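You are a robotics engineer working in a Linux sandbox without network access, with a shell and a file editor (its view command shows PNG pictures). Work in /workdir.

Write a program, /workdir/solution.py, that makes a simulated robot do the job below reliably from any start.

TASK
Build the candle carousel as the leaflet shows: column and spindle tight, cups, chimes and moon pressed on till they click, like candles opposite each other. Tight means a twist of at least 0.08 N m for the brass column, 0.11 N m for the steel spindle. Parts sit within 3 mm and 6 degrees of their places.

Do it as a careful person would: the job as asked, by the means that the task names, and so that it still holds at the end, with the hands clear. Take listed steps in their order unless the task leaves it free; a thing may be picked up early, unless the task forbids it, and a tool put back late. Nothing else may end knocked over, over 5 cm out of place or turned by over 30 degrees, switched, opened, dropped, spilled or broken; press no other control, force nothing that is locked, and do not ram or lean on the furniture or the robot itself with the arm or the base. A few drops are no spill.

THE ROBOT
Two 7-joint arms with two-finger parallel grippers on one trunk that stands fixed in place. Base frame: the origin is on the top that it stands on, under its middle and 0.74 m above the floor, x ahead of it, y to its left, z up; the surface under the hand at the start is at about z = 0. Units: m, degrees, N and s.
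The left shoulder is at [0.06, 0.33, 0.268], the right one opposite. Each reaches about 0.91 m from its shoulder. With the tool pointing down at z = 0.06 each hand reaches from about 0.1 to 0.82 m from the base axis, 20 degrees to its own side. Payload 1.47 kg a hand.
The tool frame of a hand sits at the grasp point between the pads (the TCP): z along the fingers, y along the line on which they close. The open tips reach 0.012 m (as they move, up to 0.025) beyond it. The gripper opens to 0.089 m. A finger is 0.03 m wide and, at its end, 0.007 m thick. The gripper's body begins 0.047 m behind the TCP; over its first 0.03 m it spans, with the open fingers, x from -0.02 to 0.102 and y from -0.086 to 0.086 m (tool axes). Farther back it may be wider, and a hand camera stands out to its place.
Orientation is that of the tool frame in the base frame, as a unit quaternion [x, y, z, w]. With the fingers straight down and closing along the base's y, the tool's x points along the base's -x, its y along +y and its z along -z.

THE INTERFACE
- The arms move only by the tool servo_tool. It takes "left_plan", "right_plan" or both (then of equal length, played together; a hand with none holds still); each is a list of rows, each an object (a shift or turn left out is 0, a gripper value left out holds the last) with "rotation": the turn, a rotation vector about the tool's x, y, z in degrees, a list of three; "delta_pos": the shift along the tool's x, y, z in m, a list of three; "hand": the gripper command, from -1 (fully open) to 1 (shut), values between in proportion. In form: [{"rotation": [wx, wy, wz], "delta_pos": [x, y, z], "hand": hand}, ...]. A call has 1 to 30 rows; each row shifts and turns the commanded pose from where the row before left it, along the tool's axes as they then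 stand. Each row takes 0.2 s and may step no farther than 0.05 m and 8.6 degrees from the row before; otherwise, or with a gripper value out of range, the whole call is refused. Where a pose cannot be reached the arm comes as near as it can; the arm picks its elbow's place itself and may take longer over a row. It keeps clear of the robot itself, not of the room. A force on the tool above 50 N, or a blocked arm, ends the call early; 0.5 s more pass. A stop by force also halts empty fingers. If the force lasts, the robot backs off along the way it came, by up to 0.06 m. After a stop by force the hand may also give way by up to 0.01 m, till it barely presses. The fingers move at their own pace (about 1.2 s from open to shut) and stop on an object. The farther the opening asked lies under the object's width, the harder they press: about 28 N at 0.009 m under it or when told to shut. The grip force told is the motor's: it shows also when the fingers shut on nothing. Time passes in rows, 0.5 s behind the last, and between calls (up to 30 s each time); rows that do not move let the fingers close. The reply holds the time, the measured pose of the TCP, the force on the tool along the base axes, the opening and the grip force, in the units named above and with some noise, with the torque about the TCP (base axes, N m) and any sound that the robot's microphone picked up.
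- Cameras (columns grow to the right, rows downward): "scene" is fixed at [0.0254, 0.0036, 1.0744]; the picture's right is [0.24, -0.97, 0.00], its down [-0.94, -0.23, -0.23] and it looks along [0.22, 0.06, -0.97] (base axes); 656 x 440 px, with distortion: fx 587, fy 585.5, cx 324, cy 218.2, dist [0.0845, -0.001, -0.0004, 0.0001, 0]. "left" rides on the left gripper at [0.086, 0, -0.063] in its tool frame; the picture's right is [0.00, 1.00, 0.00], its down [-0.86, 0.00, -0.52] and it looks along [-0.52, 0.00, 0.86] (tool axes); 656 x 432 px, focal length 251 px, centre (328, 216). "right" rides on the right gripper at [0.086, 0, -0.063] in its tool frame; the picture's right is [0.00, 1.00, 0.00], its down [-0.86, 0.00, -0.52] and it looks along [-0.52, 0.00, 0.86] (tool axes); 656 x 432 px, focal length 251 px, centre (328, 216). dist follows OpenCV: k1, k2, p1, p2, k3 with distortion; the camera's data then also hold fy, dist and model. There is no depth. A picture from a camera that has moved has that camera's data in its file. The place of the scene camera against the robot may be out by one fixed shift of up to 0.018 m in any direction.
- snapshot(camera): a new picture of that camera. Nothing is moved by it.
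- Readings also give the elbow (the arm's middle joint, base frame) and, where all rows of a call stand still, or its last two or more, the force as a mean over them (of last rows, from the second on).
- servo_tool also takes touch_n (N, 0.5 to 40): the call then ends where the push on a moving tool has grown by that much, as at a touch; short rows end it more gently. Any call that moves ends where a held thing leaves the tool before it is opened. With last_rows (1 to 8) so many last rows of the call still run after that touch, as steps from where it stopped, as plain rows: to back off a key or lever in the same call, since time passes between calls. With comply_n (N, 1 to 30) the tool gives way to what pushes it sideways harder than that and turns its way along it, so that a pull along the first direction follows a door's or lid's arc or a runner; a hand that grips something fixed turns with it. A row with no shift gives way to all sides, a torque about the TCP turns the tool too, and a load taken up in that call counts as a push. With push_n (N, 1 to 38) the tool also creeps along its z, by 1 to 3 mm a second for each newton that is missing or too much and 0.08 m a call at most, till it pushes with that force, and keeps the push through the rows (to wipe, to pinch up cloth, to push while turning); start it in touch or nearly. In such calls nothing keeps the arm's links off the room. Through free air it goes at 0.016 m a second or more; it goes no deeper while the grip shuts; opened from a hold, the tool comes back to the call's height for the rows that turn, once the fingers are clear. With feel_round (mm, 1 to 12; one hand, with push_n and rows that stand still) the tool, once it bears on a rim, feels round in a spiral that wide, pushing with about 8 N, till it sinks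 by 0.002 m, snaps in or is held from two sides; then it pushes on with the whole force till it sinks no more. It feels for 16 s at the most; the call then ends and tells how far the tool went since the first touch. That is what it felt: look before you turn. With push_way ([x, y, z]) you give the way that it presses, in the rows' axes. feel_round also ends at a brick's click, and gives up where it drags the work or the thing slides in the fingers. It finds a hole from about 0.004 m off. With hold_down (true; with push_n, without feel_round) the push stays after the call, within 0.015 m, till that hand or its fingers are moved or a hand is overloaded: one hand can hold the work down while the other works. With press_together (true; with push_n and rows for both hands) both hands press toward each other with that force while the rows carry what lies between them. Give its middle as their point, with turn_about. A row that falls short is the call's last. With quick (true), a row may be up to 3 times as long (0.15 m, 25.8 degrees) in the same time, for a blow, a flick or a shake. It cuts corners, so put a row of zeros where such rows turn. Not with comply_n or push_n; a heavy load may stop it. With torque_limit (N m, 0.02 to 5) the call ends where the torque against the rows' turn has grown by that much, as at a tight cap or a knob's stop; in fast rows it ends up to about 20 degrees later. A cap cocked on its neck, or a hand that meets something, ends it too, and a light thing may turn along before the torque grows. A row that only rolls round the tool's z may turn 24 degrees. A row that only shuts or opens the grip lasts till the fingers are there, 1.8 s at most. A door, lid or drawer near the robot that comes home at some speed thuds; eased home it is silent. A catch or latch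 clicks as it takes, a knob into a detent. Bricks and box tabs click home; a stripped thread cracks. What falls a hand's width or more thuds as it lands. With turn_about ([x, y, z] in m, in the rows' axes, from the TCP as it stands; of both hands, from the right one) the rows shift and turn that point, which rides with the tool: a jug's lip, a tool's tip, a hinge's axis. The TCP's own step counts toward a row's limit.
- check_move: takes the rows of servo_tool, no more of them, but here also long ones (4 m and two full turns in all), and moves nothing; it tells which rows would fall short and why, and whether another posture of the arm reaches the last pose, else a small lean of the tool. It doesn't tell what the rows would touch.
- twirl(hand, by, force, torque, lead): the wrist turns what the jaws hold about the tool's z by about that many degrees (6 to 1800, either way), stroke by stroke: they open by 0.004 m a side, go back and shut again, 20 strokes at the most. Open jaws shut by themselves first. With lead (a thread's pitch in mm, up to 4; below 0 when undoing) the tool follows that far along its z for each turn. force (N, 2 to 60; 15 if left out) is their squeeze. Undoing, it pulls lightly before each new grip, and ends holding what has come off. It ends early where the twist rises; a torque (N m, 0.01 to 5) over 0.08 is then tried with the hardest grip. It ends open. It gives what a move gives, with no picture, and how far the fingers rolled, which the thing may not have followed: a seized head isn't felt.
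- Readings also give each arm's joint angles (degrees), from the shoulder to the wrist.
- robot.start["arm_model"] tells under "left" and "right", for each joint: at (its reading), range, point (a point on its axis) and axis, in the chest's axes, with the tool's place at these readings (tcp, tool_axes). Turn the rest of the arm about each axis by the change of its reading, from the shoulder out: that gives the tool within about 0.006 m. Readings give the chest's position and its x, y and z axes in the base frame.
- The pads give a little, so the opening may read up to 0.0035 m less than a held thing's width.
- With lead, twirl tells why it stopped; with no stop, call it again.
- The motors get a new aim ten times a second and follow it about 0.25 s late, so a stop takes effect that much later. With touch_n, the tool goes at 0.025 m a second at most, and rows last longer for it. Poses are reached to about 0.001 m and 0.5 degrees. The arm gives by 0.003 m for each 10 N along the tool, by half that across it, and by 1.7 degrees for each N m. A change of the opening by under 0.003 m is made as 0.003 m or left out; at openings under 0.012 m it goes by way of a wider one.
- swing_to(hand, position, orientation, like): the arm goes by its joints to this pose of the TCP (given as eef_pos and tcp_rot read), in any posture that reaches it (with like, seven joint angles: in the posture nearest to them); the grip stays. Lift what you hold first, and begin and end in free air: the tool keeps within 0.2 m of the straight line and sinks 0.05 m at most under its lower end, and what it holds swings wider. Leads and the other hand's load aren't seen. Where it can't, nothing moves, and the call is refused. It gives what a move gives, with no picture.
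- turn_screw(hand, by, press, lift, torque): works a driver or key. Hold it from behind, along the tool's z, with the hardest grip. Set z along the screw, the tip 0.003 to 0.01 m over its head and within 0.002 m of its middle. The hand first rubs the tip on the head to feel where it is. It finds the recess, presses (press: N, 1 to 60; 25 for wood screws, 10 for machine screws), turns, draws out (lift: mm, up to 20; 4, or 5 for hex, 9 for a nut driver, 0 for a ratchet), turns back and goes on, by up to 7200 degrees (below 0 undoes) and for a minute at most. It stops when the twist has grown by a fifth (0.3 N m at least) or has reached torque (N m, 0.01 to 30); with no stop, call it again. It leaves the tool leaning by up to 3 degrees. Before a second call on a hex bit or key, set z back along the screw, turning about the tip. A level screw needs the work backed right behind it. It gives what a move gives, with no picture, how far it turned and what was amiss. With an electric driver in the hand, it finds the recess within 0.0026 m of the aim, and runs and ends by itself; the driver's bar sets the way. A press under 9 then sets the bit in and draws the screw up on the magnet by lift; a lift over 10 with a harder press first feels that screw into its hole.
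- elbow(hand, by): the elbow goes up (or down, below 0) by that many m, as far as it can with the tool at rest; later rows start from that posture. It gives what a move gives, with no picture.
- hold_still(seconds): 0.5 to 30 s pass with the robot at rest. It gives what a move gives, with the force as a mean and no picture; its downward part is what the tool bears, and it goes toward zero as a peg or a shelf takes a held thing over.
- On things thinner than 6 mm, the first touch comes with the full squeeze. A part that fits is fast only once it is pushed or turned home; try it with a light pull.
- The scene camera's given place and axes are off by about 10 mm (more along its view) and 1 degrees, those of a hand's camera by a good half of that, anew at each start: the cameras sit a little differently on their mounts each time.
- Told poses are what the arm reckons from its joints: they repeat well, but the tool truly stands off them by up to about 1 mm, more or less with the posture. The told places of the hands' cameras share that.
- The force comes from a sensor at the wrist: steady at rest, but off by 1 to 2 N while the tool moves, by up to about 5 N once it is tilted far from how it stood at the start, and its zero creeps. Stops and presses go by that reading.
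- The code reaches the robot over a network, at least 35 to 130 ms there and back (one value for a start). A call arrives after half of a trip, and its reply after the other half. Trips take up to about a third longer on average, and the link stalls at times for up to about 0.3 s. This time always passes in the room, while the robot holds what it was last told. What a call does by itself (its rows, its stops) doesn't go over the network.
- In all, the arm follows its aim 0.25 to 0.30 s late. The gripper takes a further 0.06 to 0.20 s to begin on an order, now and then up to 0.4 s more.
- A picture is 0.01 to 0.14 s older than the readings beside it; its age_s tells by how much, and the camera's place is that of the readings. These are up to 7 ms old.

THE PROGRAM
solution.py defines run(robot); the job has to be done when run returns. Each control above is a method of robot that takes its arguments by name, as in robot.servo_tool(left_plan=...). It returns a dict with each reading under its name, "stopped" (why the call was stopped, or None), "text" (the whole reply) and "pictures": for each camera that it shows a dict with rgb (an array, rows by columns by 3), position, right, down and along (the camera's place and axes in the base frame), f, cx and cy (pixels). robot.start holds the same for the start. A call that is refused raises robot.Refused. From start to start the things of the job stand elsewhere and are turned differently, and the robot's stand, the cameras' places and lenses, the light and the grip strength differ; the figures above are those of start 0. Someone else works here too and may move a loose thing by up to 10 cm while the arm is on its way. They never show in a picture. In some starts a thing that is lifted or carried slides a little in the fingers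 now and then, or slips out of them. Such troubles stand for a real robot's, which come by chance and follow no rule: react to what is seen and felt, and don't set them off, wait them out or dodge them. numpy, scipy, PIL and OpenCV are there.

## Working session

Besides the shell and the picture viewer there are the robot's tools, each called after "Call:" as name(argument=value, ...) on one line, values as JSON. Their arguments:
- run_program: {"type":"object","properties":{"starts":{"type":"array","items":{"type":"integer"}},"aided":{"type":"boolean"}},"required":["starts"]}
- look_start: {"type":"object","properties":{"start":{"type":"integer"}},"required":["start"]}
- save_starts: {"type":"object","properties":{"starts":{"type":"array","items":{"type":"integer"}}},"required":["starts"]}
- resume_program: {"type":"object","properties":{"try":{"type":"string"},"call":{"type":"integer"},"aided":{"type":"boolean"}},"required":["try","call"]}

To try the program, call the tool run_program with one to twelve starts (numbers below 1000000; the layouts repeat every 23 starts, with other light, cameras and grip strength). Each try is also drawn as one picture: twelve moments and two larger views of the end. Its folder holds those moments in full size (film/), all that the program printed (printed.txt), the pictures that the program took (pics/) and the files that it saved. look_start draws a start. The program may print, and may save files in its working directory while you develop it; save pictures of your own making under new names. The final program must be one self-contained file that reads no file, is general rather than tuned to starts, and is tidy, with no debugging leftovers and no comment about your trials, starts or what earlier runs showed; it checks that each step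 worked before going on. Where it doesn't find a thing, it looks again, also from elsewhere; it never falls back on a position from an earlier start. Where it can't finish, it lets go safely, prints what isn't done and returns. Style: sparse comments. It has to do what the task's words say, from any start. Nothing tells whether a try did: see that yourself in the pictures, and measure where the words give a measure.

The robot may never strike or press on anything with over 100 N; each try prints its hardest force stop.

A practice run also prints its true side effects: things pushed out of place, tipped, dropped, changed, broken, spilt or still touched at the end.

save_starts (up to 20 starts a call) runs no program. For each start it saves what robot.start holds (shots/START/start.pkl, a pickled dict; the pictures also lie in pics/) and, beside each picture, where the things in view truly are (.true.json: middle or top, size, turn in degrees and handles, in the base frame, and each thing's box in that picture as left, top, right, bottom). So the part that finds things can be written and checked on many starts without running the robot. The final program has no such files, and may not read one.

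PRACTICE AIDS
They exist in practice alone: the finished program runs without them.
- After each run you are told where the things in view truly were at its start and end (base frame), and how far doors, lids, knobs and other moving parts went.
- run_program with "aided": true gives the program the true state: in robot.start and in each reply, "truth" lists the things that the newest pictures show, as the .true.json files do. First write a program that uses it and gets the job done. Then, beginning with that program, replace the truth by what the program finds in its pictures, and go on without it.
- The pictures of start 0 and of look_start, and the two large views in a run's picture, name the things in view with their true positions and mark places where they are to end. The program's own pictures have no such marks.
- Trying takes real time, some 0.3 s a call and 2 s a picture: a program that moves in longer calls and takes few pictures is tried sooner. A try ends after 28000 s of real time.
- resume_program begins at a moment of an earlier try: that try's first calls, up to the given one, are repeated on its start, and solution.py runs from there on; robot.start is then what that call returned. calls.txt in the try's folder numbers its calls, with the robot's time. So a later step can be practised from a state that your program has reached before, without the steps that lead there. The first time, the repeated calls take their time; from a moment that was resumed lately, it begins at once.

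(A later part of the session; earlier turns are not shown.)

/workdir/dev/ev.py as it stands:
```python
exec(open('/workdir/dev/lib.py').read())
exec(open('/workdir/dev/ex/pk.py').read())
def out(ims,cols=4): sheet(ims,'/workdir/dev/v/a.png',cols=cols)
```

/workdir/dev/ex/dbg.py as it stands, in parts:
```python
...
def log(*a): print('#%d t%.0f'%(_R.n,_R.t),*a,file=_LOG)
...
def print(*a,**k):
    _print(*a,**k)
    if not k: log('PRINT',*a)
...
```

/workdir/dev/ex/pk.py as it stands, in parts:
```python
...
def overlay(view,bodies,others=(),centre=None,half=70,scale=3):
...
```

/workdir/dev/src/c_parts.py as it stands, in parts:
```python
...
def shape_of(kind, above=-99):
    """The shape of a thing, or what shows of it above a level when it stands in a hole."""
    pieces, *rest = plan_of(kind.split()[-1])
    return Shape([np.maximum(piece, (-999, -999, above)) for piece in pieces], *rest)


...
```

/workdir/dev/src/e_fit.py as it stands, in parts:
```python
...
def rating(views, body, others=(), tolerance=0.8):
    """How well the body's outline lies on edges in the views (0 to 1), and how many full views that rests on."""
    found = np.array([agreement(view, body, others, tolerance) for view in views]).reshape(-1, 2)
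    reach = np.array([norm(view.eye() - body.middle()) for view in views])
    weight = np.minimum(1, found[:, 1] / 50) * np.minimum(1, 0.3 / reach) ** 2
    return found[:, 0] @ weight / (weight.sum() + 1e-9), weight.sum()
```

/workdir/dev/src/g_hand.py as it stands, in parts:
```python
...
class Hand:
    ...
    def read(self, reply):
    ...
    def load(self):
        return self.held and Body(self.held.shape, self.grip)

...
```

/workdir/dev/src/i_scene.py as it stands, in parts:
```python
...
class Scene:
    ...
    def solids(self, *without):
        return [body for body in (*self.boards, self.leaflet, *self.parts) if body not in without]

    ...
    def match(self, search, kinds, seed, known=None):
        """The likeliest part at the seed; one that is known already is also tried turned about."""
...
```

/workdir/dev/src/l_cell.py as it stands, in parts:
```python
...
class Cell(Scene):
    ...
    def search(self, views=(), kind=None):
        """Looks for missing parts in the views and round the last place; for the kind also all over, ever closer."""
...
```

```bash
cd /workdir && sed -n '/^#1030 /,/^#1052 /p' runs/028_start14/log.txt | cut -c1-215; sed -n '/^#1136 /,/^#1154 /p' runs/028_start14/log.txt | cut -c1-200 | grep -v '> \|PRINT'
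```

```text
#1030 t1538   . snap left
#1030 t1538 > follow_slide left
#1030 t1538 < follow_slide 0.62 slid [0.1 -0.0 -0.4 | -0.2 -0.0 -0.2] 
#1030 t1538 < fetch left cpu 16.5
#1030 t1538 > place left
#1031 t1544   . swing r [ 300.  -319.9  299.7] F [0.5 0.  0.9] Mz 0.02 o 14.1 q [ -5 -48   5 144   4  85 148] off 1
#1031 t1544 > bring left
#1032 t1545   . servo l [ 302.9 -186.5  241.6] F [-0.3  0.5  0. ] Mz 0.05 o 6.1 
#1033 t1546   . swing l [ 302.6 -151.8  241.5] F [-0.1  0.2  0.2] Mz 0.04 o 6.1 q [ 72  -5 -11 133  60  22 -28] off 11
#1034 t1548   . swing l [353.2 -95.2 254.6] F [-0.1  0.5  0.3] Mz 0.05 o 6.1 q [  20   19   28   93   18   82 -118] off 1
#1035 t1548   . snap left
#1035 t1548 > check_carousel
#1035 t1548 < check_carousel False [367.2 -92.2 -0.8] y53.9 t0.2 0.33/0.79 
#1035 t1548 > set_down left
#1036 t1550   . swing l [354.2 -94.8 325.6] F [-0.1  0.3  0. ] Mz 0.02 o 6.1 q [  20   18   28   83   18   92 -114] off 0
#1037 t1552   . swing l [375.5 191.1 120.6] F [0.1 0.  0.2] Mz -0.01 o 6.1 q [   0    3   15  132   15   69 -155] off 8
#1038 t1555   . servo l [375.7 191.7  68.9] F [-0.1  0.4  0.1] Mz 0.05 o 6.1 
#1039 t1556   . servo l [375.4 192.5  63.6] F [-0.1  0.8  1.2] Mz 0.05 o 6.1  !! stopped in row 5 (left hand): TOUCH; 
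#1040 t1558   . servo l [375.4 192.5  63.6] F [-0.1  0.4  0.7] Mz 0.04 o 14.1 
#1041 t1558   . servo l [375.  192.4 121.1] F [-0.2  0.4  0.4] Mz 0.04 o 14.1 
#1041 t1558 > find_carousel
#1042 t1565   . swing l [300.6 320.  300.2] F [0.3 0.1 0.4] Mz 0.01 o 14.1 q [ -6 -48   5 143   4  85 147] off 1
#1043 t1567   . swing r [ 329.3 -113.3  357.7] F [0.6 0.3 0.8] Mz 0.03 o 14.1 q [-26 -41  43 118  26  93 161] off 0
#1044 t1567   . snap right
#1045 t1570   . swing r [ 454.4 -332.   248.9] F [0.5 0.2 0.9] Mz 0.06 o 14.1 q [-27   2   8 114  30  90  44] off 10
#1046 t1570   . snap right
#1047 t1572   . swing r [523.  -64.4 322.3] F [0.6 0.1 1.1] Mz 0.02 o 14.1 q [ 26  34   2  53   5 112  18] off 1
#1048 t1572   . snap right
#1048 t1572 > check_carousel
#1048 t1572 < check_carousel False [281.5 -86.5 0.0] y-82.3 t0.0 0.13/1.36 
#1048 t1572 < find_carousel TROUBLE the carousel wasn't found
#1048 t1572 < bring TROUBLE the carousel wasn't found
#1048 t1572 < place TROUBLE the carousel wasn't found
#1048 t1572 PRINT vane: the carousel wasn't found; trying again
#1048 t1572 > recover
#1049 t1577   . swing r [ 299.8 -320.3  299.8] F [0.3 0.1 1. ] Mz 0.02 o 14.1 q [ -6 -49   5 144   4  85 148] off 1
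#1049 t1577 > search
#1050 t1579   . swing r [ 133.9 -471.8  216.1] F [0.7 0.3 1. ] Mz 0.02 o 14.1 q [-52 -73  -7 166  -7  87  88] off 0
#1051 t1579   . snap right
#1052 t1581   . swing r [ 178.5 -578.8  177.5] F [0.2 0.4 0.8] Mz 0.05 o 14.1 q [-61   0  -3 127   0  93   0] off 3
#1136 t1749   . swing r [ 501.3 -240.   120.9] F [0.2 0.3 0.6] Mz 0.02 o 16.0 q [ 11   6   6 128 -19  49 -80] off 4
#1137 t1750   . servo r [ 501.4 -240.1   97. ] F [0.4 0.3 0.6] Mz 0.01 o 16.0 
#1138 t1750   . snap right
#1139 t1751   . servo r [ 501.6 -241.5   92.4] F [0.3 0.2 0.4] Mz 0.01 o 16.0 
#1140 t1753   . servo r [ 501.9 -247.3   68.1] F [0.5 0.3 0.5] Mz 0.01 o 16.0 
#1141 t1754   . servo r [ 501.9 -247.2   68.2] F [0.3 0.2 0.7] Mz 0.00 o 6.1 
#1142 t1756   . servo r [ 503.  -247.    86.4] F [0.4 0.2 0.5] Mz 0.01 o 6.1 
#1143 t1757   . servo r [ 502.2 -247.4  121.4] F [0.5 0.1 0.2] Mz 0.00 o 6.1 
#1144 t1757   . snap right
#1144 t1757 < follow_slide 0.60 slid [-1.9 0.1 1.2 | -0.1 0.3 0.3] 
#1144 t1757 < pick grasp [5. 0. 9.] w5.8 fam (1, 1) lean 14 
#1144 t1757 < fetch right cpu 26.2
#1145 t1759   . swing r [ 283.4 -104.6  323.6] F [0.5 0.2 0.3] Mz -0.01 o 6.1 q [ 43 -17  13 118 -14  97 -42] off 1
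#1146 t1760   . swing r [ 283.5 -105.4  253.6] F [ 0.3 -0.2  0.4] Mz 0.01 o 6.1 q [ 43 -16  13 129 -14  86 -39] off 2
#1147 t1760   . snap right
#1147 t1760 < check_carousel False [281.5 -86.5 0.0] y-82.3 t0.0 0.13/0.60 
#1148 t1762   . swing r [ 283.2 -105.4  414.3] F [0.7 0.1 0.5] Mz -0.02 o 6.1 q [ 42 -15  14 102 -15 111 -46] off 0
#1149 t1765   . swing r [ 430.4 -231.6  189.8] F [0.1 0.2 0.3] Mz 0.03 o 6.1 q [ -1 -12   2 138  32  61  65] off 1
#1150 t1766   . swing r [ 425.4 -194.8  119.7] F [0.3 0.2 0.6] Mz 0.04 o 6.1 q [  2  -4   6 143  39  48  62] off 1
#1151 t1768   . servo r [ 432.4 -194.    91.8] F [ 0.   0.1 -0.3] Mz 0.05 o 9.9  !! stops so far: 1, the hardest at 64 N | stopped in row 5 (right hand): the force on the tool passed its limit at 64 N
#1151 t1768 < set_down TROUBLE the right hand was stopped: stopped in row 5 (right hand): the force on the tool passed its limit at 64 N (the readings are from after the stop); the commanded pose is n
#1151 t1768 < bring TROUBLE the right hand was stopped: stopped in row 5 (right hand): the force on the tool passed its limit at 64 N (the readings are from after the stop); the commanded pose is now 
#1151 t1768 < place TROUBLE the right hand was stopped: stopped in row 5 (right hand): the force on the tool passed its limit at 64 N (the readings are from after the stop); the commanded pose is now 
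#1152 t1768   . servo r [ 432.8 -193.5  120.3] F [0.3 0.  0.6] Mz 0.04 o 9.9  !! stops so far: 1, the hardest at 64 N
#1153 t1769   . swing r [ 425.4 -195.3  118.8] F [0.5 0.3 0.6] Mz 0.06 o 9.9 q [  2  -4   6 143  39  48  62] off 0 !! stops so far: 1, the hardest at 64 N
#1154 t1771   . servo r [ 425.2 -195.6   78.6] F [ 0.4 -0.4  1.2] Mz 0.05 o 9.9  !! stops so far: 2, the hardest at 64 N | stopped in row 4 (right hand): the force on the tool passed its limit at 50 N
```

```bash
cd /workdir && cat > /tmp/a.py <<'E'
exec(open('/workdir/dev/ev.py').read())
ims=[]
c,a,k=load('028_start14/ev/1035_check_carousel.pkl'); T=c.base.T.copy()
car=[p for p in c.parts if p.host or p is c.base]
v=a[0][0]
print([(p.kind,*np.round(rating([v],p,c.solids()),2)) for p in car])
ims.append(overlay(v,car,c.solids(),(328,216),216,0.9))
c2,a,k=load('028_start14/ev/1048_check_carousel.pkl')
for v in a[0]:
    ims.append(overlay(v,car,c.solids(),None,130,1.5))
    print([(p.kind[:3],*np.round(rating([v],p,c.solids()),2)) for p in car])
out([cv2.resize(i,(390,390)) for i in ims])
E
python3 /tmp/a.py | sed 's/np.float64//g; s/[(),\x27]//g'
```

```text
[base 0.33 0.79 column 0.0 0.0 bar 0.0 0.0 spindle 0.0 0.0 chime 0.0 0.0 chime 0.45 1.0 cup 0.03 0.84 cup 0.65 0.82 cup 0.0 0.0 cup 0.0 0.0 purple candle 0.63 1.0 purple candle 0.02 1.0 white candle 0.17 0.34 white candle 0.0 0.0 hub 0.5 0.64 vane 0.22 1.0 vane 0.19 1.0 vane 0.23 1.0]
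[bas 0.56 0.51 col 0.79 0.2 bar 0.7 0.44 spi 0.51 0.33 chi 0.0 0.0 chi 0.66 0.89 cup 0.14 0.55 cup 0.59 0.51 cup 0.73 0.58 cup 0.52 0.17 pur 0.34 0.64 pur 0.15 0.7 whi 0.6 0.21 whi 0.77 0.74 hub 0.63 1.0 van 0.19 1.0 van 0.5 1.0 van 0.45 1.0]
[bas 0.1 0.5 col 0.29 0.57 bar 0.71 0.61 spi 0.68 0.65 chi 0.8 0.56 chi 0.68 0.68 cup 0.04 0.66 cup 0.7 0.41 cup 0.3 0.49 cup 0.06 0.54 pur 0.9 0.45 pur 0.15 0.77 whi 0.53 0.6 whi 0.77 0.54 hub 0.57 0.68 van 0.2 0.8 van 0.42 0.52 van 0.41 0.91]
[bas 0.54 0.5 col 0.65 0.61 bar 0.74 0.7 spi 0.75 0.82 chi 0.44 0.83 chi 0.59 0.63 cup 0.06 0.52 cup 0.67 0.52 cup 0.52 0.26 cup 0.43 0.63 pur 0.66 0.63 pur 0.09 0.62 whi 0.25 0.79 whi 0.0 0.0 hub 0.58 0.93 van 0.37 1.0 van 0.42 0.82 van 0.24 0.88]
```

View /workdir/dev/v/a.png

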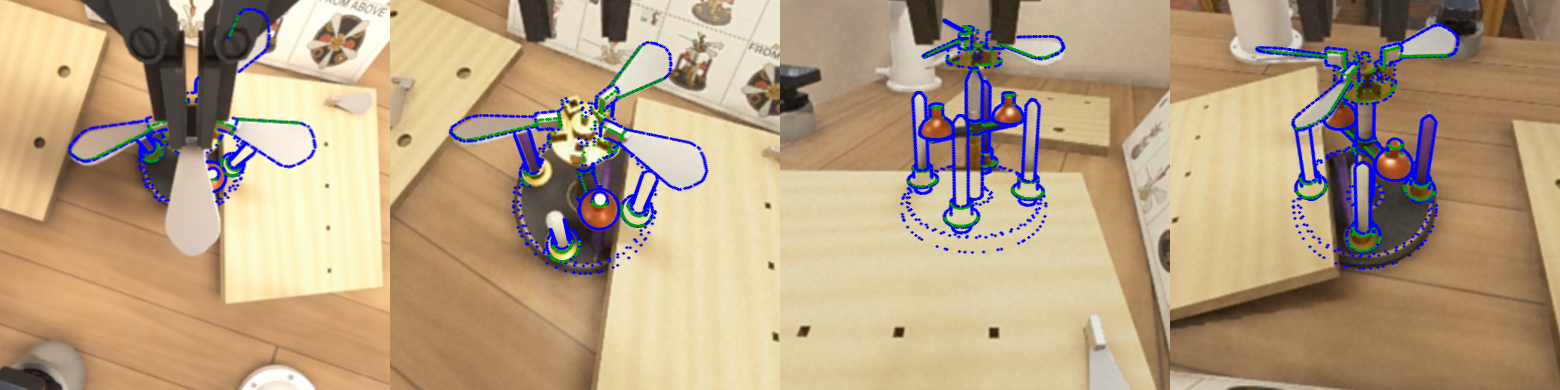

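```bash
cd /workdir && sed -n '/^#980 /,/^#1030 /p' runs/028_start14/log.txt | grep -v '> \(follow\|ident\|approach\)' | cut -c1-150; ls runs/028_start14/raw | awk '$0>"0975" && $0<"1036"' | tr '\n' ' '
```

```text
#980 t1464   . snap right
#980 t1464 > sits vane
#980 t1464 < sits True [367.4 -110.2 178.3] y-89.5 t2.1 0.22 TRUE d[-1.2  0.7  4.5] y-88.0 t5 
#980 t1464 > fetch vane
#980 t1464 > inspect vane
#981 t1466   . swing r [ 300.8 -454.5  113.8] F [ 0.7 -0.2  0.9] Mz 0.01 o 14.1 q [ 12 -39 -43 164 -33  52 -92] off 0
#982 t1466   . snap right
#983 t1468   . swing r [ 327.9 -411.6  117.5] F [ 0.6 -0.3  0.9] Mz -0.01 o 14.1 q [  1   5  -8 132 -11  81 -12] off 7
#984 t1468   . snap right
#984 t1468 < inspect 2 views m0.71 GONE 
#984 t1468 > search
#984 t1468 < identify 2 views, missing [] cpu 5.8
#984 t1468 > inspect vane
#985 t1477   . swing r [ 166.  -603.9  100.8] F [ 0.7 -0.2  0.9] Mz 0.01 o 14.1 q [-30 -29 -43 161 -28  44 -58] off 0
#986 t1477   . snap right
#987 t1479   . swing r [ 213.  -625.2  104.7] F [ 0.4 -0.1  0.9] Mz 0.04 o 14.1 q [-62  17  -3 118   4  84   3] off 1
#988 t1479   . snap right
#988 t1479 < inspect 2 views m0.43 GONE 
#989 t1482   . swing r [ 192.7 -583.3  215.9] F [ 0.9 -0.2  0.5] Mz 0.01 o 14.1 q [-60 -37  -2 151  -1  66   9] off 2
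#990 t1482   . snap right
#991 t1484   . swing r [ 306.6 -570.9  177.4] F [ 0.4 -0.3  0.6] Mz -0.01 o 14.1 q [-32   4   4 123 -24  86 -29] off 3
#992 t1484   . snap right
#993 t1487   . swing r [ 194.  -534.1  207. ] F [ 0.5 -0.5  0.8] Mz 0.00 o 14.1 q [ -26  -67  -16  169  -34   69 -114] off 1
#994 t1487   . snap right
#995 t1491   . swing r [  82.2 -571.2  176.8] F [ 0.5 -0.1  1.1] Mz 0.02 o 14.1 q [-141  -40   19  162   48   83   45] off 5
#996 t1491   . snap right
#996 t1491 < identify 4 views, missing ['vane'] cpu 6.1
#996 t1491 < search ['vane'] cpu 13.0
#996 t1491 > inspect vane
#997 t1500   . swing r [ 158.  -737.1  237. ] F [ 0.8 -0.2  1.1] Mz -0.02 o 14.1 q [-66 -31 -15 159 103  20  16] off 1
#998 t1502   . swing r [ 175.1 -478.7  100.4] F [ 0.6 -0.2  0.8] Mz 0.02 o 14.1 q [  6 -21 -47 155 157 -42 -11] off 0
#999 t1502   . snap right
#1000 t1503   . swing r [ 175.2 -479.2  100.3] F [ 0.2 -0.4  0.7] Mz 0.02 o 14.1 q [  6 -21 -47 155 157 -42 -11] off 0
#1001 t1505   . swing r [ 260.8 -704.7  165.6] F [ 0.2 -0.2  0.9] Mz 0.03 o 14.1 q [-48 -17 -15 155  88  17   0] off 1
#1002 t1507   . swing r [ 127.4 -499.6  105. ] F [ 0.8 -0.3  0.9] Mz 0.08 o 14.1 q [-102  -13   15  155   18   76   12] off 3
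#1003 t1508   . servo r [ 127.7 -499.9  101.1] F [ 0.6 -0.3  1.1] Mz 0.08 o 14.1 
#1004 t1508   . snap right
#1004 t1508 < inspect 2 views m0.72 -> [153.5 -456.2 2.8] y-152.3 t89.7 m0.62 moved [1.2 0.8 0.6 | -1.6 -0.0 -2.1] TRUE d[-0.2 -0.6 -0.5] y-141.0 t90 
#1004 t1508 > pick right vane
#1005 t1510   . servo r [ 127.9 -499.7  104.7] F [ 0.4 -0.2  0.8] Mz 0.05 o 14.1 
#1006 t1512   . swing r [  84.7 -492.8  117.5] F [ 0.6 -0.1  0.5] Mz 0.03 o 14.1 q [-122  -35   -2  171   29   76  -12] off 3
#1007 t1513   . servo r [  85.  -492.7   58.8] F [ 0.5 -0.3  0.9] Mz 0.05 o 14.1 
#1008 t1513   . snap right
#1009 t1514   . servo r [  87.8 -491.    54.8] F [ 0.5 -0.3  0.9] Mz 0.06 o 14.1 
#1010 t1516   . servo r [ 104.9 -487.9   35.9] F [0.6 0.1 0.9] Mz 0.02 o 14.1 
#1011 t1517   . servo r [ 104.9 -488.    36. ] F [ 0.7 -0.2  1.4] Mz 0.02 o 1.5 
#1012 t1518   . servo r [ 104.5 -488.2   53.9] F [ 0.4 -0.4  0.9] Mz 0.05 o 1.5 
#1013 t1520   . servo r [ 105.1 -487.5  117.8] F [ 0.5 -0.4  1.1] Mz 0.06 o 1.5 
#1014 t1520   . snap right
#1014 t1520 < follow_slide 0.67 slid [0.1 -0.0 -0.1 | 0.0 -0.0 -0.1] 
#1014 t1520 < pick grasp [56.   0.   6.8] w1.4 fam None lean 42 
#1014 t1520 > hand_over right
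#1015 t1522   . swing r [ 324.2 -259.4  193.7] F [ 0.3 -0.7  0.9] Mz 0.06 o 1.5 q [-60   2  24 151  55  99 -66] off 4
#1016 t1523   . servo r [ 324.3 -259.9  193.6] F [ 0.3 -0.6  1. ] Mz 0.08 o 1.5 
#1017 t1523   . snap right
#1017 t1523 < follow_slide 0.64 slid [0.1 -0.0 -0.1 | 0.0 -0.0 -0.1] 
#1018 t1524   . servo l [299.8 320.3 300.2] F [-0.2  0.3  0.2] Mz 0.01 o 15.6 
#1019 t1527   . swing l [490.9 -38.1 307. ] F [-0.1  0.4  0.7] Mz 0.06 o 15.6 q [ 20  46   3  49  44 116  62] off 0
#1020 t1530   . swing l [ 302.8 -152.1  241.9] F [-0.1  0.1  0.3] Mz 0.03 o 15.6 q [ 73  -5 -12 133  61  21 -29] off 10
#1021 t1531   . servo l [ 302.7 -151.3  241.9] F [-0.3  0.2  0.2] Mz 0.05 o 15.6 
#1022 t1531   . snap left
#1023 t1532   . servo l [ 301.6 -172.4  222.3] F [-0.1  0.1  0.2] Mz 0.01 o 15.6 
#1024 t1532   . snap left
#1025 t1533   . servo l [ 302.6 -171.2  224.5] F [-0.5  0.2  0.5] Mz 0.07 o 15.6 
#1026 t1534   . servo l [ 302.7 -186.8  208.9] F [-0.2  0.3  0.3] Mz 0.05 o 15.6 
#1027 t1536   . servo l [ 302.8 -186.6  208.6] F [0.1 0.5 0.3] Mz 0.03 o 6.1 
#1028 t1537   . servo r [ 324.  -260.2  193.6] F [ 0.4 -0.6  1.2] Mz 0.07 o 14.1 
#1029 t1538   . servo r [ 323.8 -310.2  198. ] F [ 0.5 -0.1  0.9] Mz 0.09 o 14.1 
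#1030 t1538   . snap left
0976.png 0980.png 0982.png 0984.png 0986.png 0988.png 0990.png 0992.png 0994.png 0996.png 0999.png 1004.png 1008.png 1014.png 1017.png 1022.png 1024.png 1030.png 1035.png 
```

```bash
cd /workdir && cat > /tmp/a.py <<'E'
exec(open('/workdir/dev/ev.py').read())
ims=[]
for n in ('0980','0982','0984','0994','1017','1022','1030','1035'):
    im=cv2.rotate(cv2.resize(cv2.imread('runs/028_start14/raw/%s.png'%n),(394,260),interpolation=cv2.INTER_AREA),cv2.ROTATE_180); cv2.putText(im,n,(5,20),0,0.6,(0,0,255),2); ims.append(im)
out(ims)
E
python3 /tmp/a.py; ls runs/028_start14 runs/028_start14/film; cat runs/028_start14/printed.txt | tail -5 | cut -c1-600
```

```text
runs/028_start14:
calls.txt
ev
film
film.png
log.txt
pics
printed.txt
raw
solution.py

runs/028_start14/film:
00_0s.png
01_67s.png
02_123s.png
03_199s.png
04_279s.png
05_439s.png
06_603s.png
07_876s.png
08_1024s.png
09_1259s.png
10_1477s.png
11_1784s.png
vane: the right hand was stopped: stopped in row 5 (right hand): the force on the tool passed its limit at 60 N (the readings are from after the stop); the commanded pose is now the measured one; trying again
vane: the right hand was stopped: stopped in row 4 (right hand): the force on the tool passed its limit at 50 N (the readings are from after the stop); the commanded pose is now the measured one; trying again
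vane: the right hand was stopped: stopped in row 5 (right hand): the force on the tool passed its limit at 74 N (the readings are from after the stop); the commanded pose is now the measured one; trying again
ERR TimeoutError('troubles') [('run', 2339), ('run', 2197), ('build', 2180), ('counted', 2334)]
end: unfitted 3 calls 1166 t 1784 wall 2496 cpu 153
```

View /workdir/dev/v/a.png

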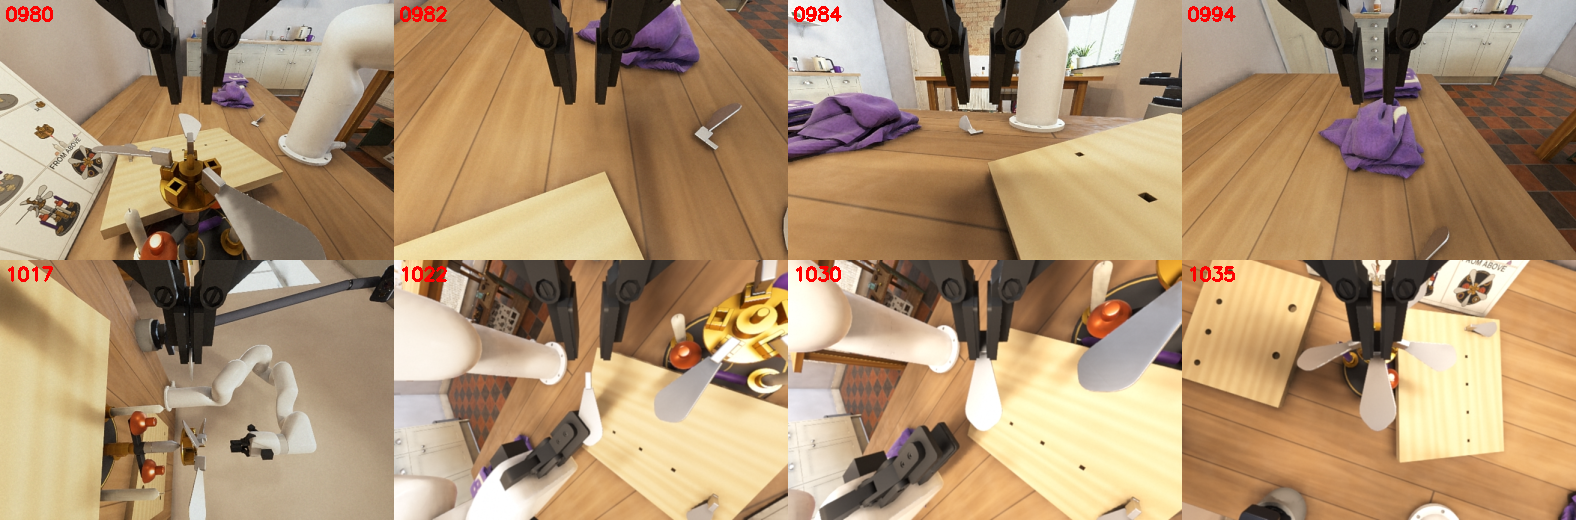

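```bash
cd /workdir && cat > /tmp/a.py <<'E'
import re
for l in open('/workdir/runs/028_start14/log.txt'):
    m=re.match(r'#(\d+) .*F \[(.*?)\]',l)
    if m and 790<int(m[1])<985:
        f=[float(x) for x in m[2].split()]
        if max(map(abs,f))>3.5 or 'heard' in l: print(l.rstrip()[:200])
E
python3 /tmp/a.py;  ls runs/028_start14/raw | awk '$0>"0800" && $0<"0981"' | sed 's/.png//' | tr '\n' ' '; sed -n '/^#808 /,/^#966 /p' runs/028_start14/log.txt | grep '< pick\|< inspect\|> pick\|< sits' | cut -c1-170
```

```text
#823 t1230   . servo r [ 477.7 -395.8   68.3] F [-0.5  0.7 -5.8] Mz 0.11 o 6.5
#824 t1231   . servo r [ 477.7 -395.6  110.8] F [ 0.8 -0.1 -5.9] Mz 0.16 o 8.0
0800 0804 0811 0814 0816 0819 0825 0829 0831 0834 0836 0838 0840 0842 0844 0848 0854 0857 0862 0863 0881 0882 0886 0890 0892 0894 0896 0900 0904 0906 0908 0910 0912 0914 0916 0918 0921 0927 0931 0934 0935 0939 0943 0946 0949 0951 0953 0955 0957 0960 0966 0968 0971 0972 0976 0980 #811 t1216 < sits True [368.7 -92.2 157.1] y-161.1 t0.1 0.76 TRUE d[ 0.8 -0.2 -1.2] y73.0 t0 
#816 t1221 < inspect 2 views m0.72 -> [476.2 -388.5 19.4] y-89.8 t3.6 m0.57 moved [0.4 1.3 -0.0 | 2.3 0.7 -0.5] TRUE d[0.6 0.1 4.8] y-90.0 t3 
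#816 t1221 > pick right vane
#825 t1231 < pick grasp [5. 0. 9.] w5.8 fam (0, -1) lean 32 
#840 t1264 < inspect 2 views m0.58 -> [447.2 -264.8 35.2] y-72.7 t11.0 m0.60 moved [-0.4 0.7 -1.8 | 2.1 -1.9 -0.8] TRUE d[ 0.3  0.2 -0.9] y-72.0 t13 
#844 t1269 < inspect 2 views m0.60 -> [446.2 -265.0 36.6] y-71.3 t12.7 m0.55 moved [-0.3 -1.1 1.3 | -2.6 1.6 1.1] TRUE d[-0.2  0.3 -0.5] y-72.0 t13 
#844 t1269 > pick right vane
#854 t1280 < pick grasp [5. 0. 9.] w5.8 fam (0, -1) lean 43 
#890 t1328 < sits True [385.2 -97.6 177.1] y-18.4 t2.5 0.26 TRUE d[-0.4 -0.4  1.1] y-17.0 t6 
#894 t1331 < inspect 2 views m0.72 GONE 
#900 t1345 < inspect 2 views m0.55 GONE 
#914 t1372 < inspect 2 views m0.55 -> [391.1 -284.2 37.0] y-70.7 t14.0 m0.56 moved [-0.5 -0.6 0.4 | -2.4 1.2 0.1] TRUE d[-0.1  0.4 -0.8] y-71.0 t13 
#918 t1376 < inspect 2 views m0.56 -> [391.1 -284.2 36.6] y-70.1 t13.2 m0.53 moved [0.2 0.0 -0.4 | -1.8 -1.2 0.4] TRUE d[ 0.3  0.3 -0.6] y-71.0 t13 
#918 t1376 > pick right vane
#927 t1386 < pick grasp [5. 0. 9.] w5.8 fam (0, -1) lean 43 
#943 t1405 < sits True [356.3 -76.2 178.6] y126.3 t2.8 0.22 TRUE d[ 0.2 -0.7  3.2] y126.0 t4 
#949 t1413 < inspect 2 views m0.72 GONE 
#953 t1428 < inspect 2 views m0.61 -> [337.0 -303.6 37.2] y-69.3 t13.5 m0.59 moved [-0.1 0.3 1.0 | -1.3 1.0 -0.0] TRUE d[ 0.7  0.2 -0.3] y-70.0 t13 
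#957 t1434 < inspect 2 views m0.59 -> [336.2 -303.5 37.3] y-69.3 t13.2 m0.50 moved [-0.4 -0.7 0.0 | -0.3 -0.4 0.0] TRUE d[-0.1  0.2  0. ] y-70.0 t13 
#957 t1434 > pick right vane
```

```bash
cd /workdir && sed -n '/^#817 /,/^#826 /p' runs/028_start14/log.txt | grep '  \. \|follow' | cut -c1-150; cat > /tmp/a.py <<'E'
exec(open('/workdir/dev/ev.py').read())
import re
for s in (0,1,13,14,19):
    L=open('/workdir/runs/028_start%d/log.txt'%s).read().split('\n')
    for i,l in enumerate(L):
        if '> approach' in l:
            rows=[x for x in L[i+1:i+8] if '  . servo' in x][:5]
            F=[np.array([float(x) for x in re.search(r'F \[(.*?)\]',r)[1].split()]) for r in rows]
            if len(F)>3 and max(np.abs(f-F[0]).max() for f in F)>2.2: print(s,l[:40],*[np.round(f-F[0],1) for f in F[1:]])
for f in sorted(glob.glob('/workdir/runs/028_start*/ev/*_follow_slide.pkl')):
    pass
for f in sorted(glob.glob('/workdir/runs/028_start*/ev/*_pick.pkl')):
    c,a,k=load(f); p=a[1]
    if p.shape is not shape_of(p.kind): print(f[17:34],p.kind[:6],'roll %.1f pitch %.1f z %.1f'%(np.degrees(p.T[2,1]),-np.degrees(p.T[2,0]),p.T[2,3]*1000),end='; ')
E
python3 /tmp/a.py
```

```text
#817 t1224   . swing r [ 479.7 -412.2  109.9] F [0.4 0.4 0.2] Mz 0.04 o 14.1 q [-25  13   0 122  31  65  48] off 0
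#818 t1224   . servo r [ 479.4 -411.9   75.4] F [0.6 0.2 0.6] Mz 0.06 o 14.1 
#819 t1224   . snap right
#820 t1225   . servo r [ 479.2 -409.2   72.5] F [0.6 0.1 0.4] Mz 0.05 o 14.1 
#821 t1227   . servo r [ 478.  -395.1   50.6] F [0.6 0.  0.4] Mz 0.05 o 14.1 
#822 t1228   . servo r [ 477.6 -395.    50.5] F [-0.2  0.3  0.8] Mz 0.06 o 6.1 
#823 t1230   . servo r [ 477.7 -395.8   68.3] F [-0.5  0.7 -5.8] Mz 0.11 o 6.5 
#824 t1231   . servo r [ 477.7 -395.6  110.8] F [ 0.8 -0.1 -5.9] Mz 0.16 o 8.0 
#825 t1231   . snap right
#825 t1231 > follow_slide right
#825 t1231 < follow_slide 0.49 slid [0.6 0.0 0.6 | 0.0 0.1 -0.2] 
#826 t1234   . swing r [ 442.5 -204.2  213.4] F [0.6 1.8 1.8] Mz 0.06 o 0.0 q [ -1 -13   4 136  35  61  74] off 16 !! stopped (right hand): the held t
1 #910 t1372 > approach left vane [ 0.2 -0.1 -0.1] [-0.2 -2.3  1. ] [-0.4  1.  -1.7] [-0.2 -0.2 -1. ]
13 #1150 t1663 > approach left vane [ 0.4  1.1 -0.5] [ 1.5  1.3 -0.4] [1.4 2.5 0. ] [ 1.4  3.1 -0.5]
14 #819 t1224 > approach right vane [ 0.  -0.1  0. ] [-0.8  0.2  0.4] [-1.1  0.6 -6.2] [ 0.2 -0.2 -6.3]
_start0/ev/0103_p column roll -0.1 pitch 0.4 z 8.4; _start0/ev/0214_p spindl roll 0.1 pitch -0.1 z 8.3; _start1/ev/0077_p column roll -0.5 pitch -0.1 z 8.5; _start1/ev/0191_p spindl roll 0.3 pitch 0.3 z 8.3; _start1/ev/0575_p purple roll 0.1 pitch -0.1 z 4.8; _start1/ev/0617_p purple roll -0.2 pitch 0.1 z 4.5; _start1/ev/0659_p white  roll -0.2 pitch -0.1 z 4.7; _start1/ev/0693_p white  roll -0.2 pitch 0.1 z 4.9; _start1/ev/0851_p vane roll -2.9 pitch 0.8 z 18.7; _start1/ev/0944_p vane roll -1.4 pitch 2.0 z 20.3; _start13/ev/0093_ column roll -0.1 pitch 0.3 z 8.4; _start13/ev/0225_ spindl roll 0.3 pitch 0.4 z 8.5; _start13/ev/0720_ purple roll 0.2 pitch 0.0 z 4.3; _start13/ev/0757_ purple roll 0.2 pitch -0.1 z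 4.7; _start13/ev/0795_ white  roll -0.1 pitch -0.1 z 4.7; _start13/ev/0855_ white  roll -0.0 pitch 0.0 z 4.6; _start13/ev/0947_ vane roll -4.1 pitch 1.4 z 20.1; _start13/ev/0982_ vane roll -2.2 pitch 2.2 z 19.6; _start13/ev/1096_ vane roll -2.7 pitch 2.0 z 19.1; _start14/ev/0065_ column roll -0.4 pitch 0.5 z 8.7; _start14/ev/0179_ spindl roll 0.3 pitch 0.6 z 8.4; _start14/ev/0641_ purple roll 0.0 pitch 0.0 z 4.1; _start14/ev/0673_ purple roll 0.0 pitch -0.1 z 4.3; _start14/ev/0709_ white  roll 0.1 pitch 0.1 z 4.3; _start14/ev/0747_ white  roll 0.3 pitch -0.1 z 4.7; _start14/ev/0816_ vane roll -3.1 pitch 1.8 z 19.4; _start19/ev/0105_ column roll -0.2 pitch -0.2 z 8.1; _start19/ev/0212_ spindl roll 0.0 pitch 0.3 z 7.7; _start19/ev/0595_ purple roll -0.1 pitch -0.1 z 3.9; _start19/ev/0671_ purple roll 0.1 pitch -0.2 z 4.0; _start19/ev/0716_ white  roll 0.1 pitch 0.0 z 4.3; _start19/ev/0751_ white  roll 0.1 pitch -0.2 z 4.1; _start19/ev/0987_ vane roll -2.8 pitch 1.4 z 19.4; _start19/ev/1015_ vane roll -3.8 pitch 1.9 z 20.0; _start19/ev/1049_ vane roll -1.1 pitch 1.6 z 19.9; 
```

```bash
cd /workdir; cat dev/src/f_space.py; cat dev/ed.py
```

```text
# ---------------------------------------------------------------- keeping clear

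GRIPPER_MARGIN = np.array([0.6, 0.6, 1, 1, 2, 2, 2, 2, 2, 2, 5, 5, 6, 6, 6]) * MM
TOOL_BALLS = np.array([(0, 0, -0.11, 0.056), (0, 0.055, -0.06, 0.035), (0, -0.055, -0.06, 0.035), (0, 0, -0.01, 0.05),
                       (0.092, 0, -0.088, 0.026)])
FAR, ROOMY = 0.05, 0.014

Way = collections.namedtuple("Way", "cost high postures")


class Space:
    """What one hand has to keep clear of, with the other arm as it is or in a posture to come.

    The methods give the room to spare, up to FAR.
    """

    def __init__(self, hand, skip=(), extra=(), other_q=None, other_opening=None):
        cell, other = hand.cell, hand.other
        self.hand, self.arm = hand, hand.arm
        other_q = other.q if other_q is None else other_q
        gripper = Body(gripper_shape(round((other_opening or other.opening) / MM)), other.arm.pose(other_q)[0])
        fixtures = [*cell.fixtures, *extra]
        self.points = np.vstack([b.skin() for b in (*cell.parts, *fixtures, gripper) if b not in skip and b is not hand.held])
        self.tree = cKDTree(self.points[np.unique(np.floor(self.points / 0.008) @ (1, 1e3, 1e6), return_index=True)[1]])
        self.balls = np.vstack([other.arm.balls(other_q)[0], self.arm.shoulder - np.outer(np.arange(7) * 0.04, EZ)])
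        self.radii, self.unreachable = np.r_[BALL_RADIUS, [0.05] * 7], []
        self.planes = np.vstack([b.shape.planes @ inv(b.T) for b in fixtures])
        starts = np.cumsum([0] + [len(b.shape.planes) for b in fixtures])
        self.first = np.concatenate([b.shape.first + start for b, start in zip(fixtures, starts)])

    def over_fixtures(self, points):
        return outside(self.planes, self.first, points).min(-1)

    def around(self, shape, T, margin):
        back = inv(T)
        local = apply(back, self.points)
        local = local[((local > shape.corners.min(0) - FAR / 2) & (local < shape.corners.max(0) + FAR / 2)).all(1)]
        corner_margin = np.repeat(np.broadcast_to(margin, len(shape.pieces)), [len(p) for p in shape.pieces])
        return min((shape.depth(local) - margin).min(initial=FAR / 2),
                   (shape.depth(apply(back, self.balls)).min(1) - self.radii).min() - 0.012,
                   (self.over_fixtures(apply(T, shape.corners)) - corner_margin).min())

    def tool(self, T, opening, load=None):
        """load is a body in the tool's frame."""
        spare = self.around(gripper_shape(round(opening / MM)), T, GRIPPER_MARGIN)
        return spare if load is None or spare < 0 else min(spare, self.around(load.shape, T @ load.T, 0.5 * MM))

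    def sweep(self, poses, opening, load=None, enough=0.0):
        spare = self.tool(poses[0], opening, load)
        for A, B in zip(poses, poses[1:]):
            for T in steps(A, B, 0.008, 5):
                if spare < enough:
                    return spare
                spare = min(spare, self.tool(T, opening, load))
        return spare

    def links(self, q):
        balls = self.arm.balls(q)
        moving, radius = balls[:, BALL_LINK > 1], BALL_RADIUS[BALL_LINK > 1]
        gaps = [np.minimum(self.tree.query(moving, distance_upper_bound=0.12)[0], self.over_fixtures(moving)) - radius - 0.01,
                (norm(moving[:, :, None] - self.balls[:-7]) - BALL_RADIUS).min(2) - radius - 0.015]
        T = self.arm.pose(q)
        tool = TOOL_BALLS[:, :3] @ T[:, :3, :3].transpose(0, 2, 1) + T[:, None, :3, 3]
        for far_end, radii, last_link in ((tool, TOOL_BALLS[:, 3], 4), (balls[:, 26:], BALL_RADIUS[26:], 2)):
            near_end = BALL_LINK <= last_link
            gaps.append((norm(far_end[:, :, None] - balls[:, None, near_end]) - BALL_RADIUS[near_end]).min(2) - radii)
        return np.hstack(gaps).min(1).clip(max=FAR)

    def at_least(self, poses, opening, load):
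        """A quick lower bound on the tool's room in many poses."""
        pieces = gripper_shape(round(opening / MM)).pieces + ([load.skin()] if load else [])
        centres = np.array([(piece.min(0) + piece.max(0)) / 2 for piece in pieces])
        radii = np.array([norm(piece - centre).max() for piece, centre in zip(pieces, centres)])
        balls = centres @ poses[:, :3, :3].transpose(0, 2, 1) + poses[:, None, :3, 3]
        gaps = np.minimum(self.tree.query(balls, distance_upper_bound=0.14)[0], self.over_fixtures(balls))
        gaps = np.minimum(gaps, (norm(balls[:, :, None] - self.balls) - self.radii).min(2))
        return (gaps - radii).min(1) - 0.012

    def swing(self, a, b, opening, load):
        """Whether the joints can go straight from a to b; near either end it may be as tight as that end is."""
        coarse = self.arm.pose(np.linspace(a, b, 9))
        length = norm(np.diff(coarse[:, :3, 3], axis=0)).sum() + 0.002 * np.abs(b - a).max()
        path = np.linspace(a, b, int(length / 0.014) + 2)
        links, poses = self.links(path), self.arm.pose(path)
        if (links < np.minimum(0.004, min(links[0], links[-1]) - 0.002)).any():
            return False
        gone, bound = np.linspace(0, length, len(path)), self.at_least(poses, opening, load)
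        ends = [ROOMY if bound[i] > ROOMY else self.tool(poses[i], opening, load) for i in (0, -1)]
        needed = np.minimum(ROOMY, np.minimum(ends[0] + 0.1 * gone, ends[1] + 0.1 * gone[::-1]) - 0.002)
        return all(self.tool(poses[i], opening, load) >= needed[i] for i in np.argsort(bound) if bound[i] < needed[i])

    def route(self, goals, opening, load, effort):
        """Postures that lead to one of the goals: trees grow from both ends until they meet."""
        rng, arm = self.hand.cell.rng, self.arm

        def free(a, b):
            return self.swing(a, b, opening, load)

        def sprout(q, first):
            T = arm.pose(q)[0]
            by = (0.07 * EZ, -0.08 * T[:3, 2], 0.16 * EZ)[first] if first < 3 else rng.normal((0, 0, 0.03), 0.06)
            new, reached = arm.solve(moved(T, by), q[None])
            if not reached[0] or first > 2 and rng.random() < 0.5:
                home = (0, -40, 0, 125, 0, 80, q[6]) - q
                new = q[None] + rng.random() * (0.6 * home + rng.normal(size=7) * (35, 20, 25, 25, 40, 30, 70))
            T = arm.pose(new)[0]
            tame = first < 3 or arm.room(new[0]) > 12 and T[2, 3] < 0.58 and T[2, 2] < 0.3 and abs(new[0, 2]) < 100
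            if tame and arm.room(new[0]) > 5 and self.links(new)[0] > 0.006 and self.tool(T, opening, load) > ROOMY:
                return new[0] if free(q, new[0]) else None
            return None

        def shortened(route):
            ahead = next(i for i in range(len(route) - 1, 0, -1) if i == 1 or free(route[0], route[i]))
            return [route[ahead]] + (shortened(route[ahead:]) if ahead < len(route) - 1 else [])

        for goal in goals:
            if free(self.hand.q, goal):
                return [goal]
        trees = [[self.hand.q]], [[goal] for goal in goals]
        for earlier in self.hand.trail[:-6:-1]:
            if not free(trees[0][-1][-1], earlier):
                break
            trees[0].append([*trees[0][-1], earlier])
            for goal in goals:
                if free(earlier, goal):
                    return shortened([*trees[0][-1], goal])
        for number in range(effort):
            mine, theirs = trees[number % 2], trees[1 - number % 2]
            branch = mine[0 if number < 6 else rng.integers(len(mine))]
            if (new := sprout(branch[-1], number // 2)) is not None:
                mine.append([*branch, new])
                for other in sorted(theirs, key=lambda other: norm(other[-1] - new))[:3]:
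                    if free(new, other[-1]):
                        route = [*branch, new, *other[::-1]]
                        return shortened(route[::-1] if number % 2 else route)
        return None

    def way(self, poses, opening, load=None, above=0.0, margin=0.003):
        """How the tool can come down on the first pose from a safe height and follow the others, if it can."""
        if any(np.abs(T - poses[0])[:3].max(0) @ (1, 1, 1, 10) < 0.4 for T in self.unreachable):
            return None
        bottom = apply(poses[0], gripper_shape(round(opening / MM)).corners)[:, 2].min()
        if load:
            bottom = min(bottom, apply(poses[0] @ load.T, load.shape.corners)[:, 2].min())
        high = moved(poses[0], max(0, max(above, self.hand.cell.level()) + 0.008 - bottom) * EZ)
        if self.sweep([poses[0], high], opening, load, margin) < margin:
            return None
        paths = self.arm.follow(self.arm.postures(high, self.hand.q), [high, *poses])
        paths = paths[~np.isnan(paths).any((1, 2))]
        spare = self.links(paths.reshape(-1, 7)).reshape(paths.shape[:2]).min(1)
        paths, spare = paths[spare > 0.004], spare[spare > 0.004]
        if not len(paths):
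            self.unreachable.append(poses[0])
            return None
        cost = self.arm.awkwardness(paths.reshape(-1, 7)).reshape(paths.shape[:2]).max(1)
        cost += np.abs(paths[:, 0] - self.hand.q).max(1) / 200 + np.maximum(0, 0.03 - spare) / 0.02
        return Way(cost.min(), high, paths[np.argsort(cost), 0])
def sub(p,old,new):
    p='/workdir/dev/src/'+p; s=open(p).read(); assert s.count(old)==1,(p,s.count(old),old); open(p,'w').write(s.replace(old,new))
def span(p,a,b,new):
    p='/workdir/dev/src/'+p; s=open(p).read(); assert s.count(a)==1,(p,s.count(a),a); i=s.index(a); j=s.index(b,i) if b else len(s); open(p,'w').write(s[:i]+new+s[j:])
```

```bash
cd /workdir && sed -n '/^#394 /,/^#403 /p' runs/028_start13/log.txt | grep '  \. \|< follow\|< pick' | cut -c1-140; sed -n '/^#365 /,/^#371 /p' runs/028_start14/log.txt | grep '  \. \|< follow\|< pick' | cut -c1-140; echo; sed -n '/^#806 /,/^#811 /p' runs/028_start13/log.txt | cut -c1-150; echo; sed -n '/^#1150 /,/^#1181 /p' runs/028_start13/log.txt | grep -v '  \. \|> ' | cut -c1-170; echo;  sed -n '/^#812 /,/^#894 /p' runs/028_start19/log.txt | grep -v '  \. \|> [ifsa]' | cut -c1-170
```

```text
#394 t652   . swing r [ 338.8 -378.   168.7] F [0. 0. 0.] Mz 0.00 o 20.8 q [ 13 -38 -22 158 -17  58 -68] off 1
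#395 t653   . servo r [ 338.6 -378.4   88.1] F [ 0.1  0.2 -0.5] Mz 0.00 o 20.8 
#396 t653   . snap right
#397 t654   . servo r [ 338.6 -379.1   82.7] F [-0.1  0.5  0. ] Mz 0.00 o 20.8 
#398 t656   . servo r [ 338.9 -379.2   57.3] F [-0.3  0.4  0.1] Mz 0.00 o 20.8 
#399 t657   . servo r [ 338.9 -379.2   57.3] F [-0.1  0.4  0.2] Mz 0.00 o 12.8 
#400 t658   . servo r [ 339.  -378.8   75. ] F [-0.1  0.1 -0.7] Mz -0.01 o 12.8 
#401 t660   . servo r [ 338.4 -379.3  168.7] F [ 0.2  0.  -0.6] Mz 0.00 o 12.8 
#402 t660   . snap right
#402 t660 < follow_slide 0.88 slid [-0.1 0.1 0.0 | 0.0 0.0 0.1] 
#402 t660 < pick grasp [ 0.  0. 22.] w12.3 fam (0, 1) lean 1 
#403 t662   . swing r [ 395.9 -259.6  217.3] F [-1.   2.2 -0.7] Mz 0.03 o 0.0 q [ 19 -24  -6 142  -3  62 -36] off 31 !! heard: thud | stoppe
#365 t617   . servo r [ 341.  -327.7   87.9] F [-0.4  1.2 -0.6] Mz 0.00 o 20.5 
#366 t617   . snap right
#367 t618   . servo r [ 340.4 -328.6   83.1] F [-0.3  1.4 -0.2] Mz 0.00 o 20.5 
#368 t619   . servo r [ 339.4 -329.    58.1] F [ 0.   1.1 -0.2] Mz 0.00 o 20.5 
#369 t621   . servo r [ 340.3 -328.1   57.9] F [-0.   1.2 -0.2] Mz 0.00 o 12.9 
#370 t622   . servo r [ 340.3 -328.9   76.1] F [-0.3  1.1 -0.9] Mz 0.00 o 12.9 
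#371 t624   . servo r [ 339.3 -328.6  168.1] F [-0.1  1.5 -0.3] Mz 0.00 o 0.0  !! stopped in row 4 (right hand): the held thing left the too

#806 t1200   . servo l [465.9 216.7 120.1] F [1.2 0.1 0.4] Mz 0.02 o 12.8 
#807 t1202   . servo l [465.5 216.1 208.8] F [1.3 0.  0.2] Mz 0.02 o 12.8 
#808 t1202   . snap left
#808 t1202 > follow_slide left
#808 t1202 < follow_slide 0.87 slid [-0.0 0.1 -0.2 | -0.0 0.0 0.2] 
#808 t1202 < pick grasp [ 0.  0. 83.] w12.8 fam (0, 1) lean 0 
#808 t1202 < fetch left cpu 1.3
#808 t1202 > place left
#808 t1202 > bring left
#809 t1206   . swing l [306.2 -85.8 287.9] F [1.3 0.2 0.5] Mz 0.01 o 12.8 q [ 44   1  15 106   0  74 156] off 22
#810 t1207   . swing l [306.4 -85.5 287.8] F [1.4 0.  0.3] Mz 0.01 o 12.8 q [ 44   1  15 106   0  74 156] off 38
#811 t1208   . swing l [306.4 -85.5 287.8] F [1.4 0.  0.3] Mz 0.01 o 12.8 q [ 44   1  15 106   0  74 156] off 22

#1156 t1670 < follow_slide 0.72 slid [3.4 -0.2 -6.0 | -0.6 -16.6 -0.3] 
#1156 t1670 < fetch left cpu 4.4
#1159 t1678 REFUSED swing_to left it found no way there; nothing moved [ 40. -12.  24. 137. -57.  28.  82.] from [ 15.  -4.  34. 116.  66.  38. 161.]
#1162 t1683 < check_carousel True [352.8 -122.9 -0.5] y6.3 t0.1 0.90/0.75 
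#1162 t1683 < follow_slide 0.63 slid [3.4 -0.2 -6.0 | -0.6 -16.6 -0.3] 
#1166 t1687 < follow_slide 0.59 slid [0.6 -0.2 -10.6 | -0.8 -27.5 -0.2] 
#1166 t1687 < measure 0.55 slid [1.1 -0.1 -11.1 | -0.6 -29.0 -0.2] host [352.1 -122.9 157.9] y153.0 t2.4 0.68 
#1168 t1692 < insert True left [ 0.5  0.5 -2.1] 
#1174 t1698 < sits False [336.3 -114.9 178.9] y153.0 t2.4 0.22 TRUE d[-55.1 -28.4   2.5] y81.0 t3 

#813 t1219 < sits True [303.6 -0.9 158.2] y-124.2 t0.3 0.73 TRUE d[ 0.5  0.1 -0.1] y38.0 t0 
#818 t1224 < inspect 2 views m0.74 -> [174.1 -356.0 13.0] y-9.5 t28.0 m0.64 moved [-0.4 -0.0 0.1 | 1.5 -0.1 -0.1] TRUE d[-0.2  0.6 -0.6] y-10.0 t29 
#819 t1228 > drag right vane
#825 t1249 < fetch None cpu 4.3
#831 t1256 < inspect 2 views m0.64 -> [174.2 -356.2 12.9] y-9.4 t27.7 m0.64 moved [0.2 -0.0 -0.2 | 0.3 -0.1 0.0] TRUE d[-0.1  0.4 -0.7] y-10.0 t29 
#832 t1261 > drag right vane
#838 t1281 < fetch None cpu 4.8
#844 t1288 < inspect 2 views m0.64 -> [174.2 -356.0 13.1] y-9.4 t27.9 m0.58 moved [-0.0 0.1 0.3 | -0.3 0.1 0.1] TRUE d[-0.   0.6 -0.5] y-10.0 t29 
#845 t1293 > drag right vane
#850 t1310 < fetch None cpu 5.0
#850 t1310 PRINT vane: the vane doesn't come to lie well; trying again
#850 t1310 > recover
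#852 t1317 < search [] 
#858 t1326 < inspect 2 views m0.58 -> [175.5 -353.0 12.8] y-11.9 t29.7 m0.67 moved [0.7 2.9 1.2 | -1.8 1.2 -2.2] TRUE d[-0.1  0.2 -0.9] y-12.0 t28 
#859 t1330 > drag right vane
#865 t1350 < fetch None cpu 4.0
#869 t1356 < inspect 2 views m0.67 -> [175.3 -352.4 13.2] y-12.0 t27.6 m0.64 moved [-0.2 0.2 0.6 | 2.1 -0.1 -0.2] TRUE d[-0.2  0.6 -0.4] y-12.0 t28 
#870 t1360 > drag right vane
#876 t1377 < fetch None cpu 4.3
#883 t1397 < inspect 2 views m0.49 -> [496.1 -396.2 13.9] y43.3 t16.0 m0.64 moved [-0.1 0.4 -0.8 | 6.2 -3.2 -1.1] TRUE d[ 0.6  0.2 -0.3] y43.0 t16 
#883 t1397 > pick right vane
```

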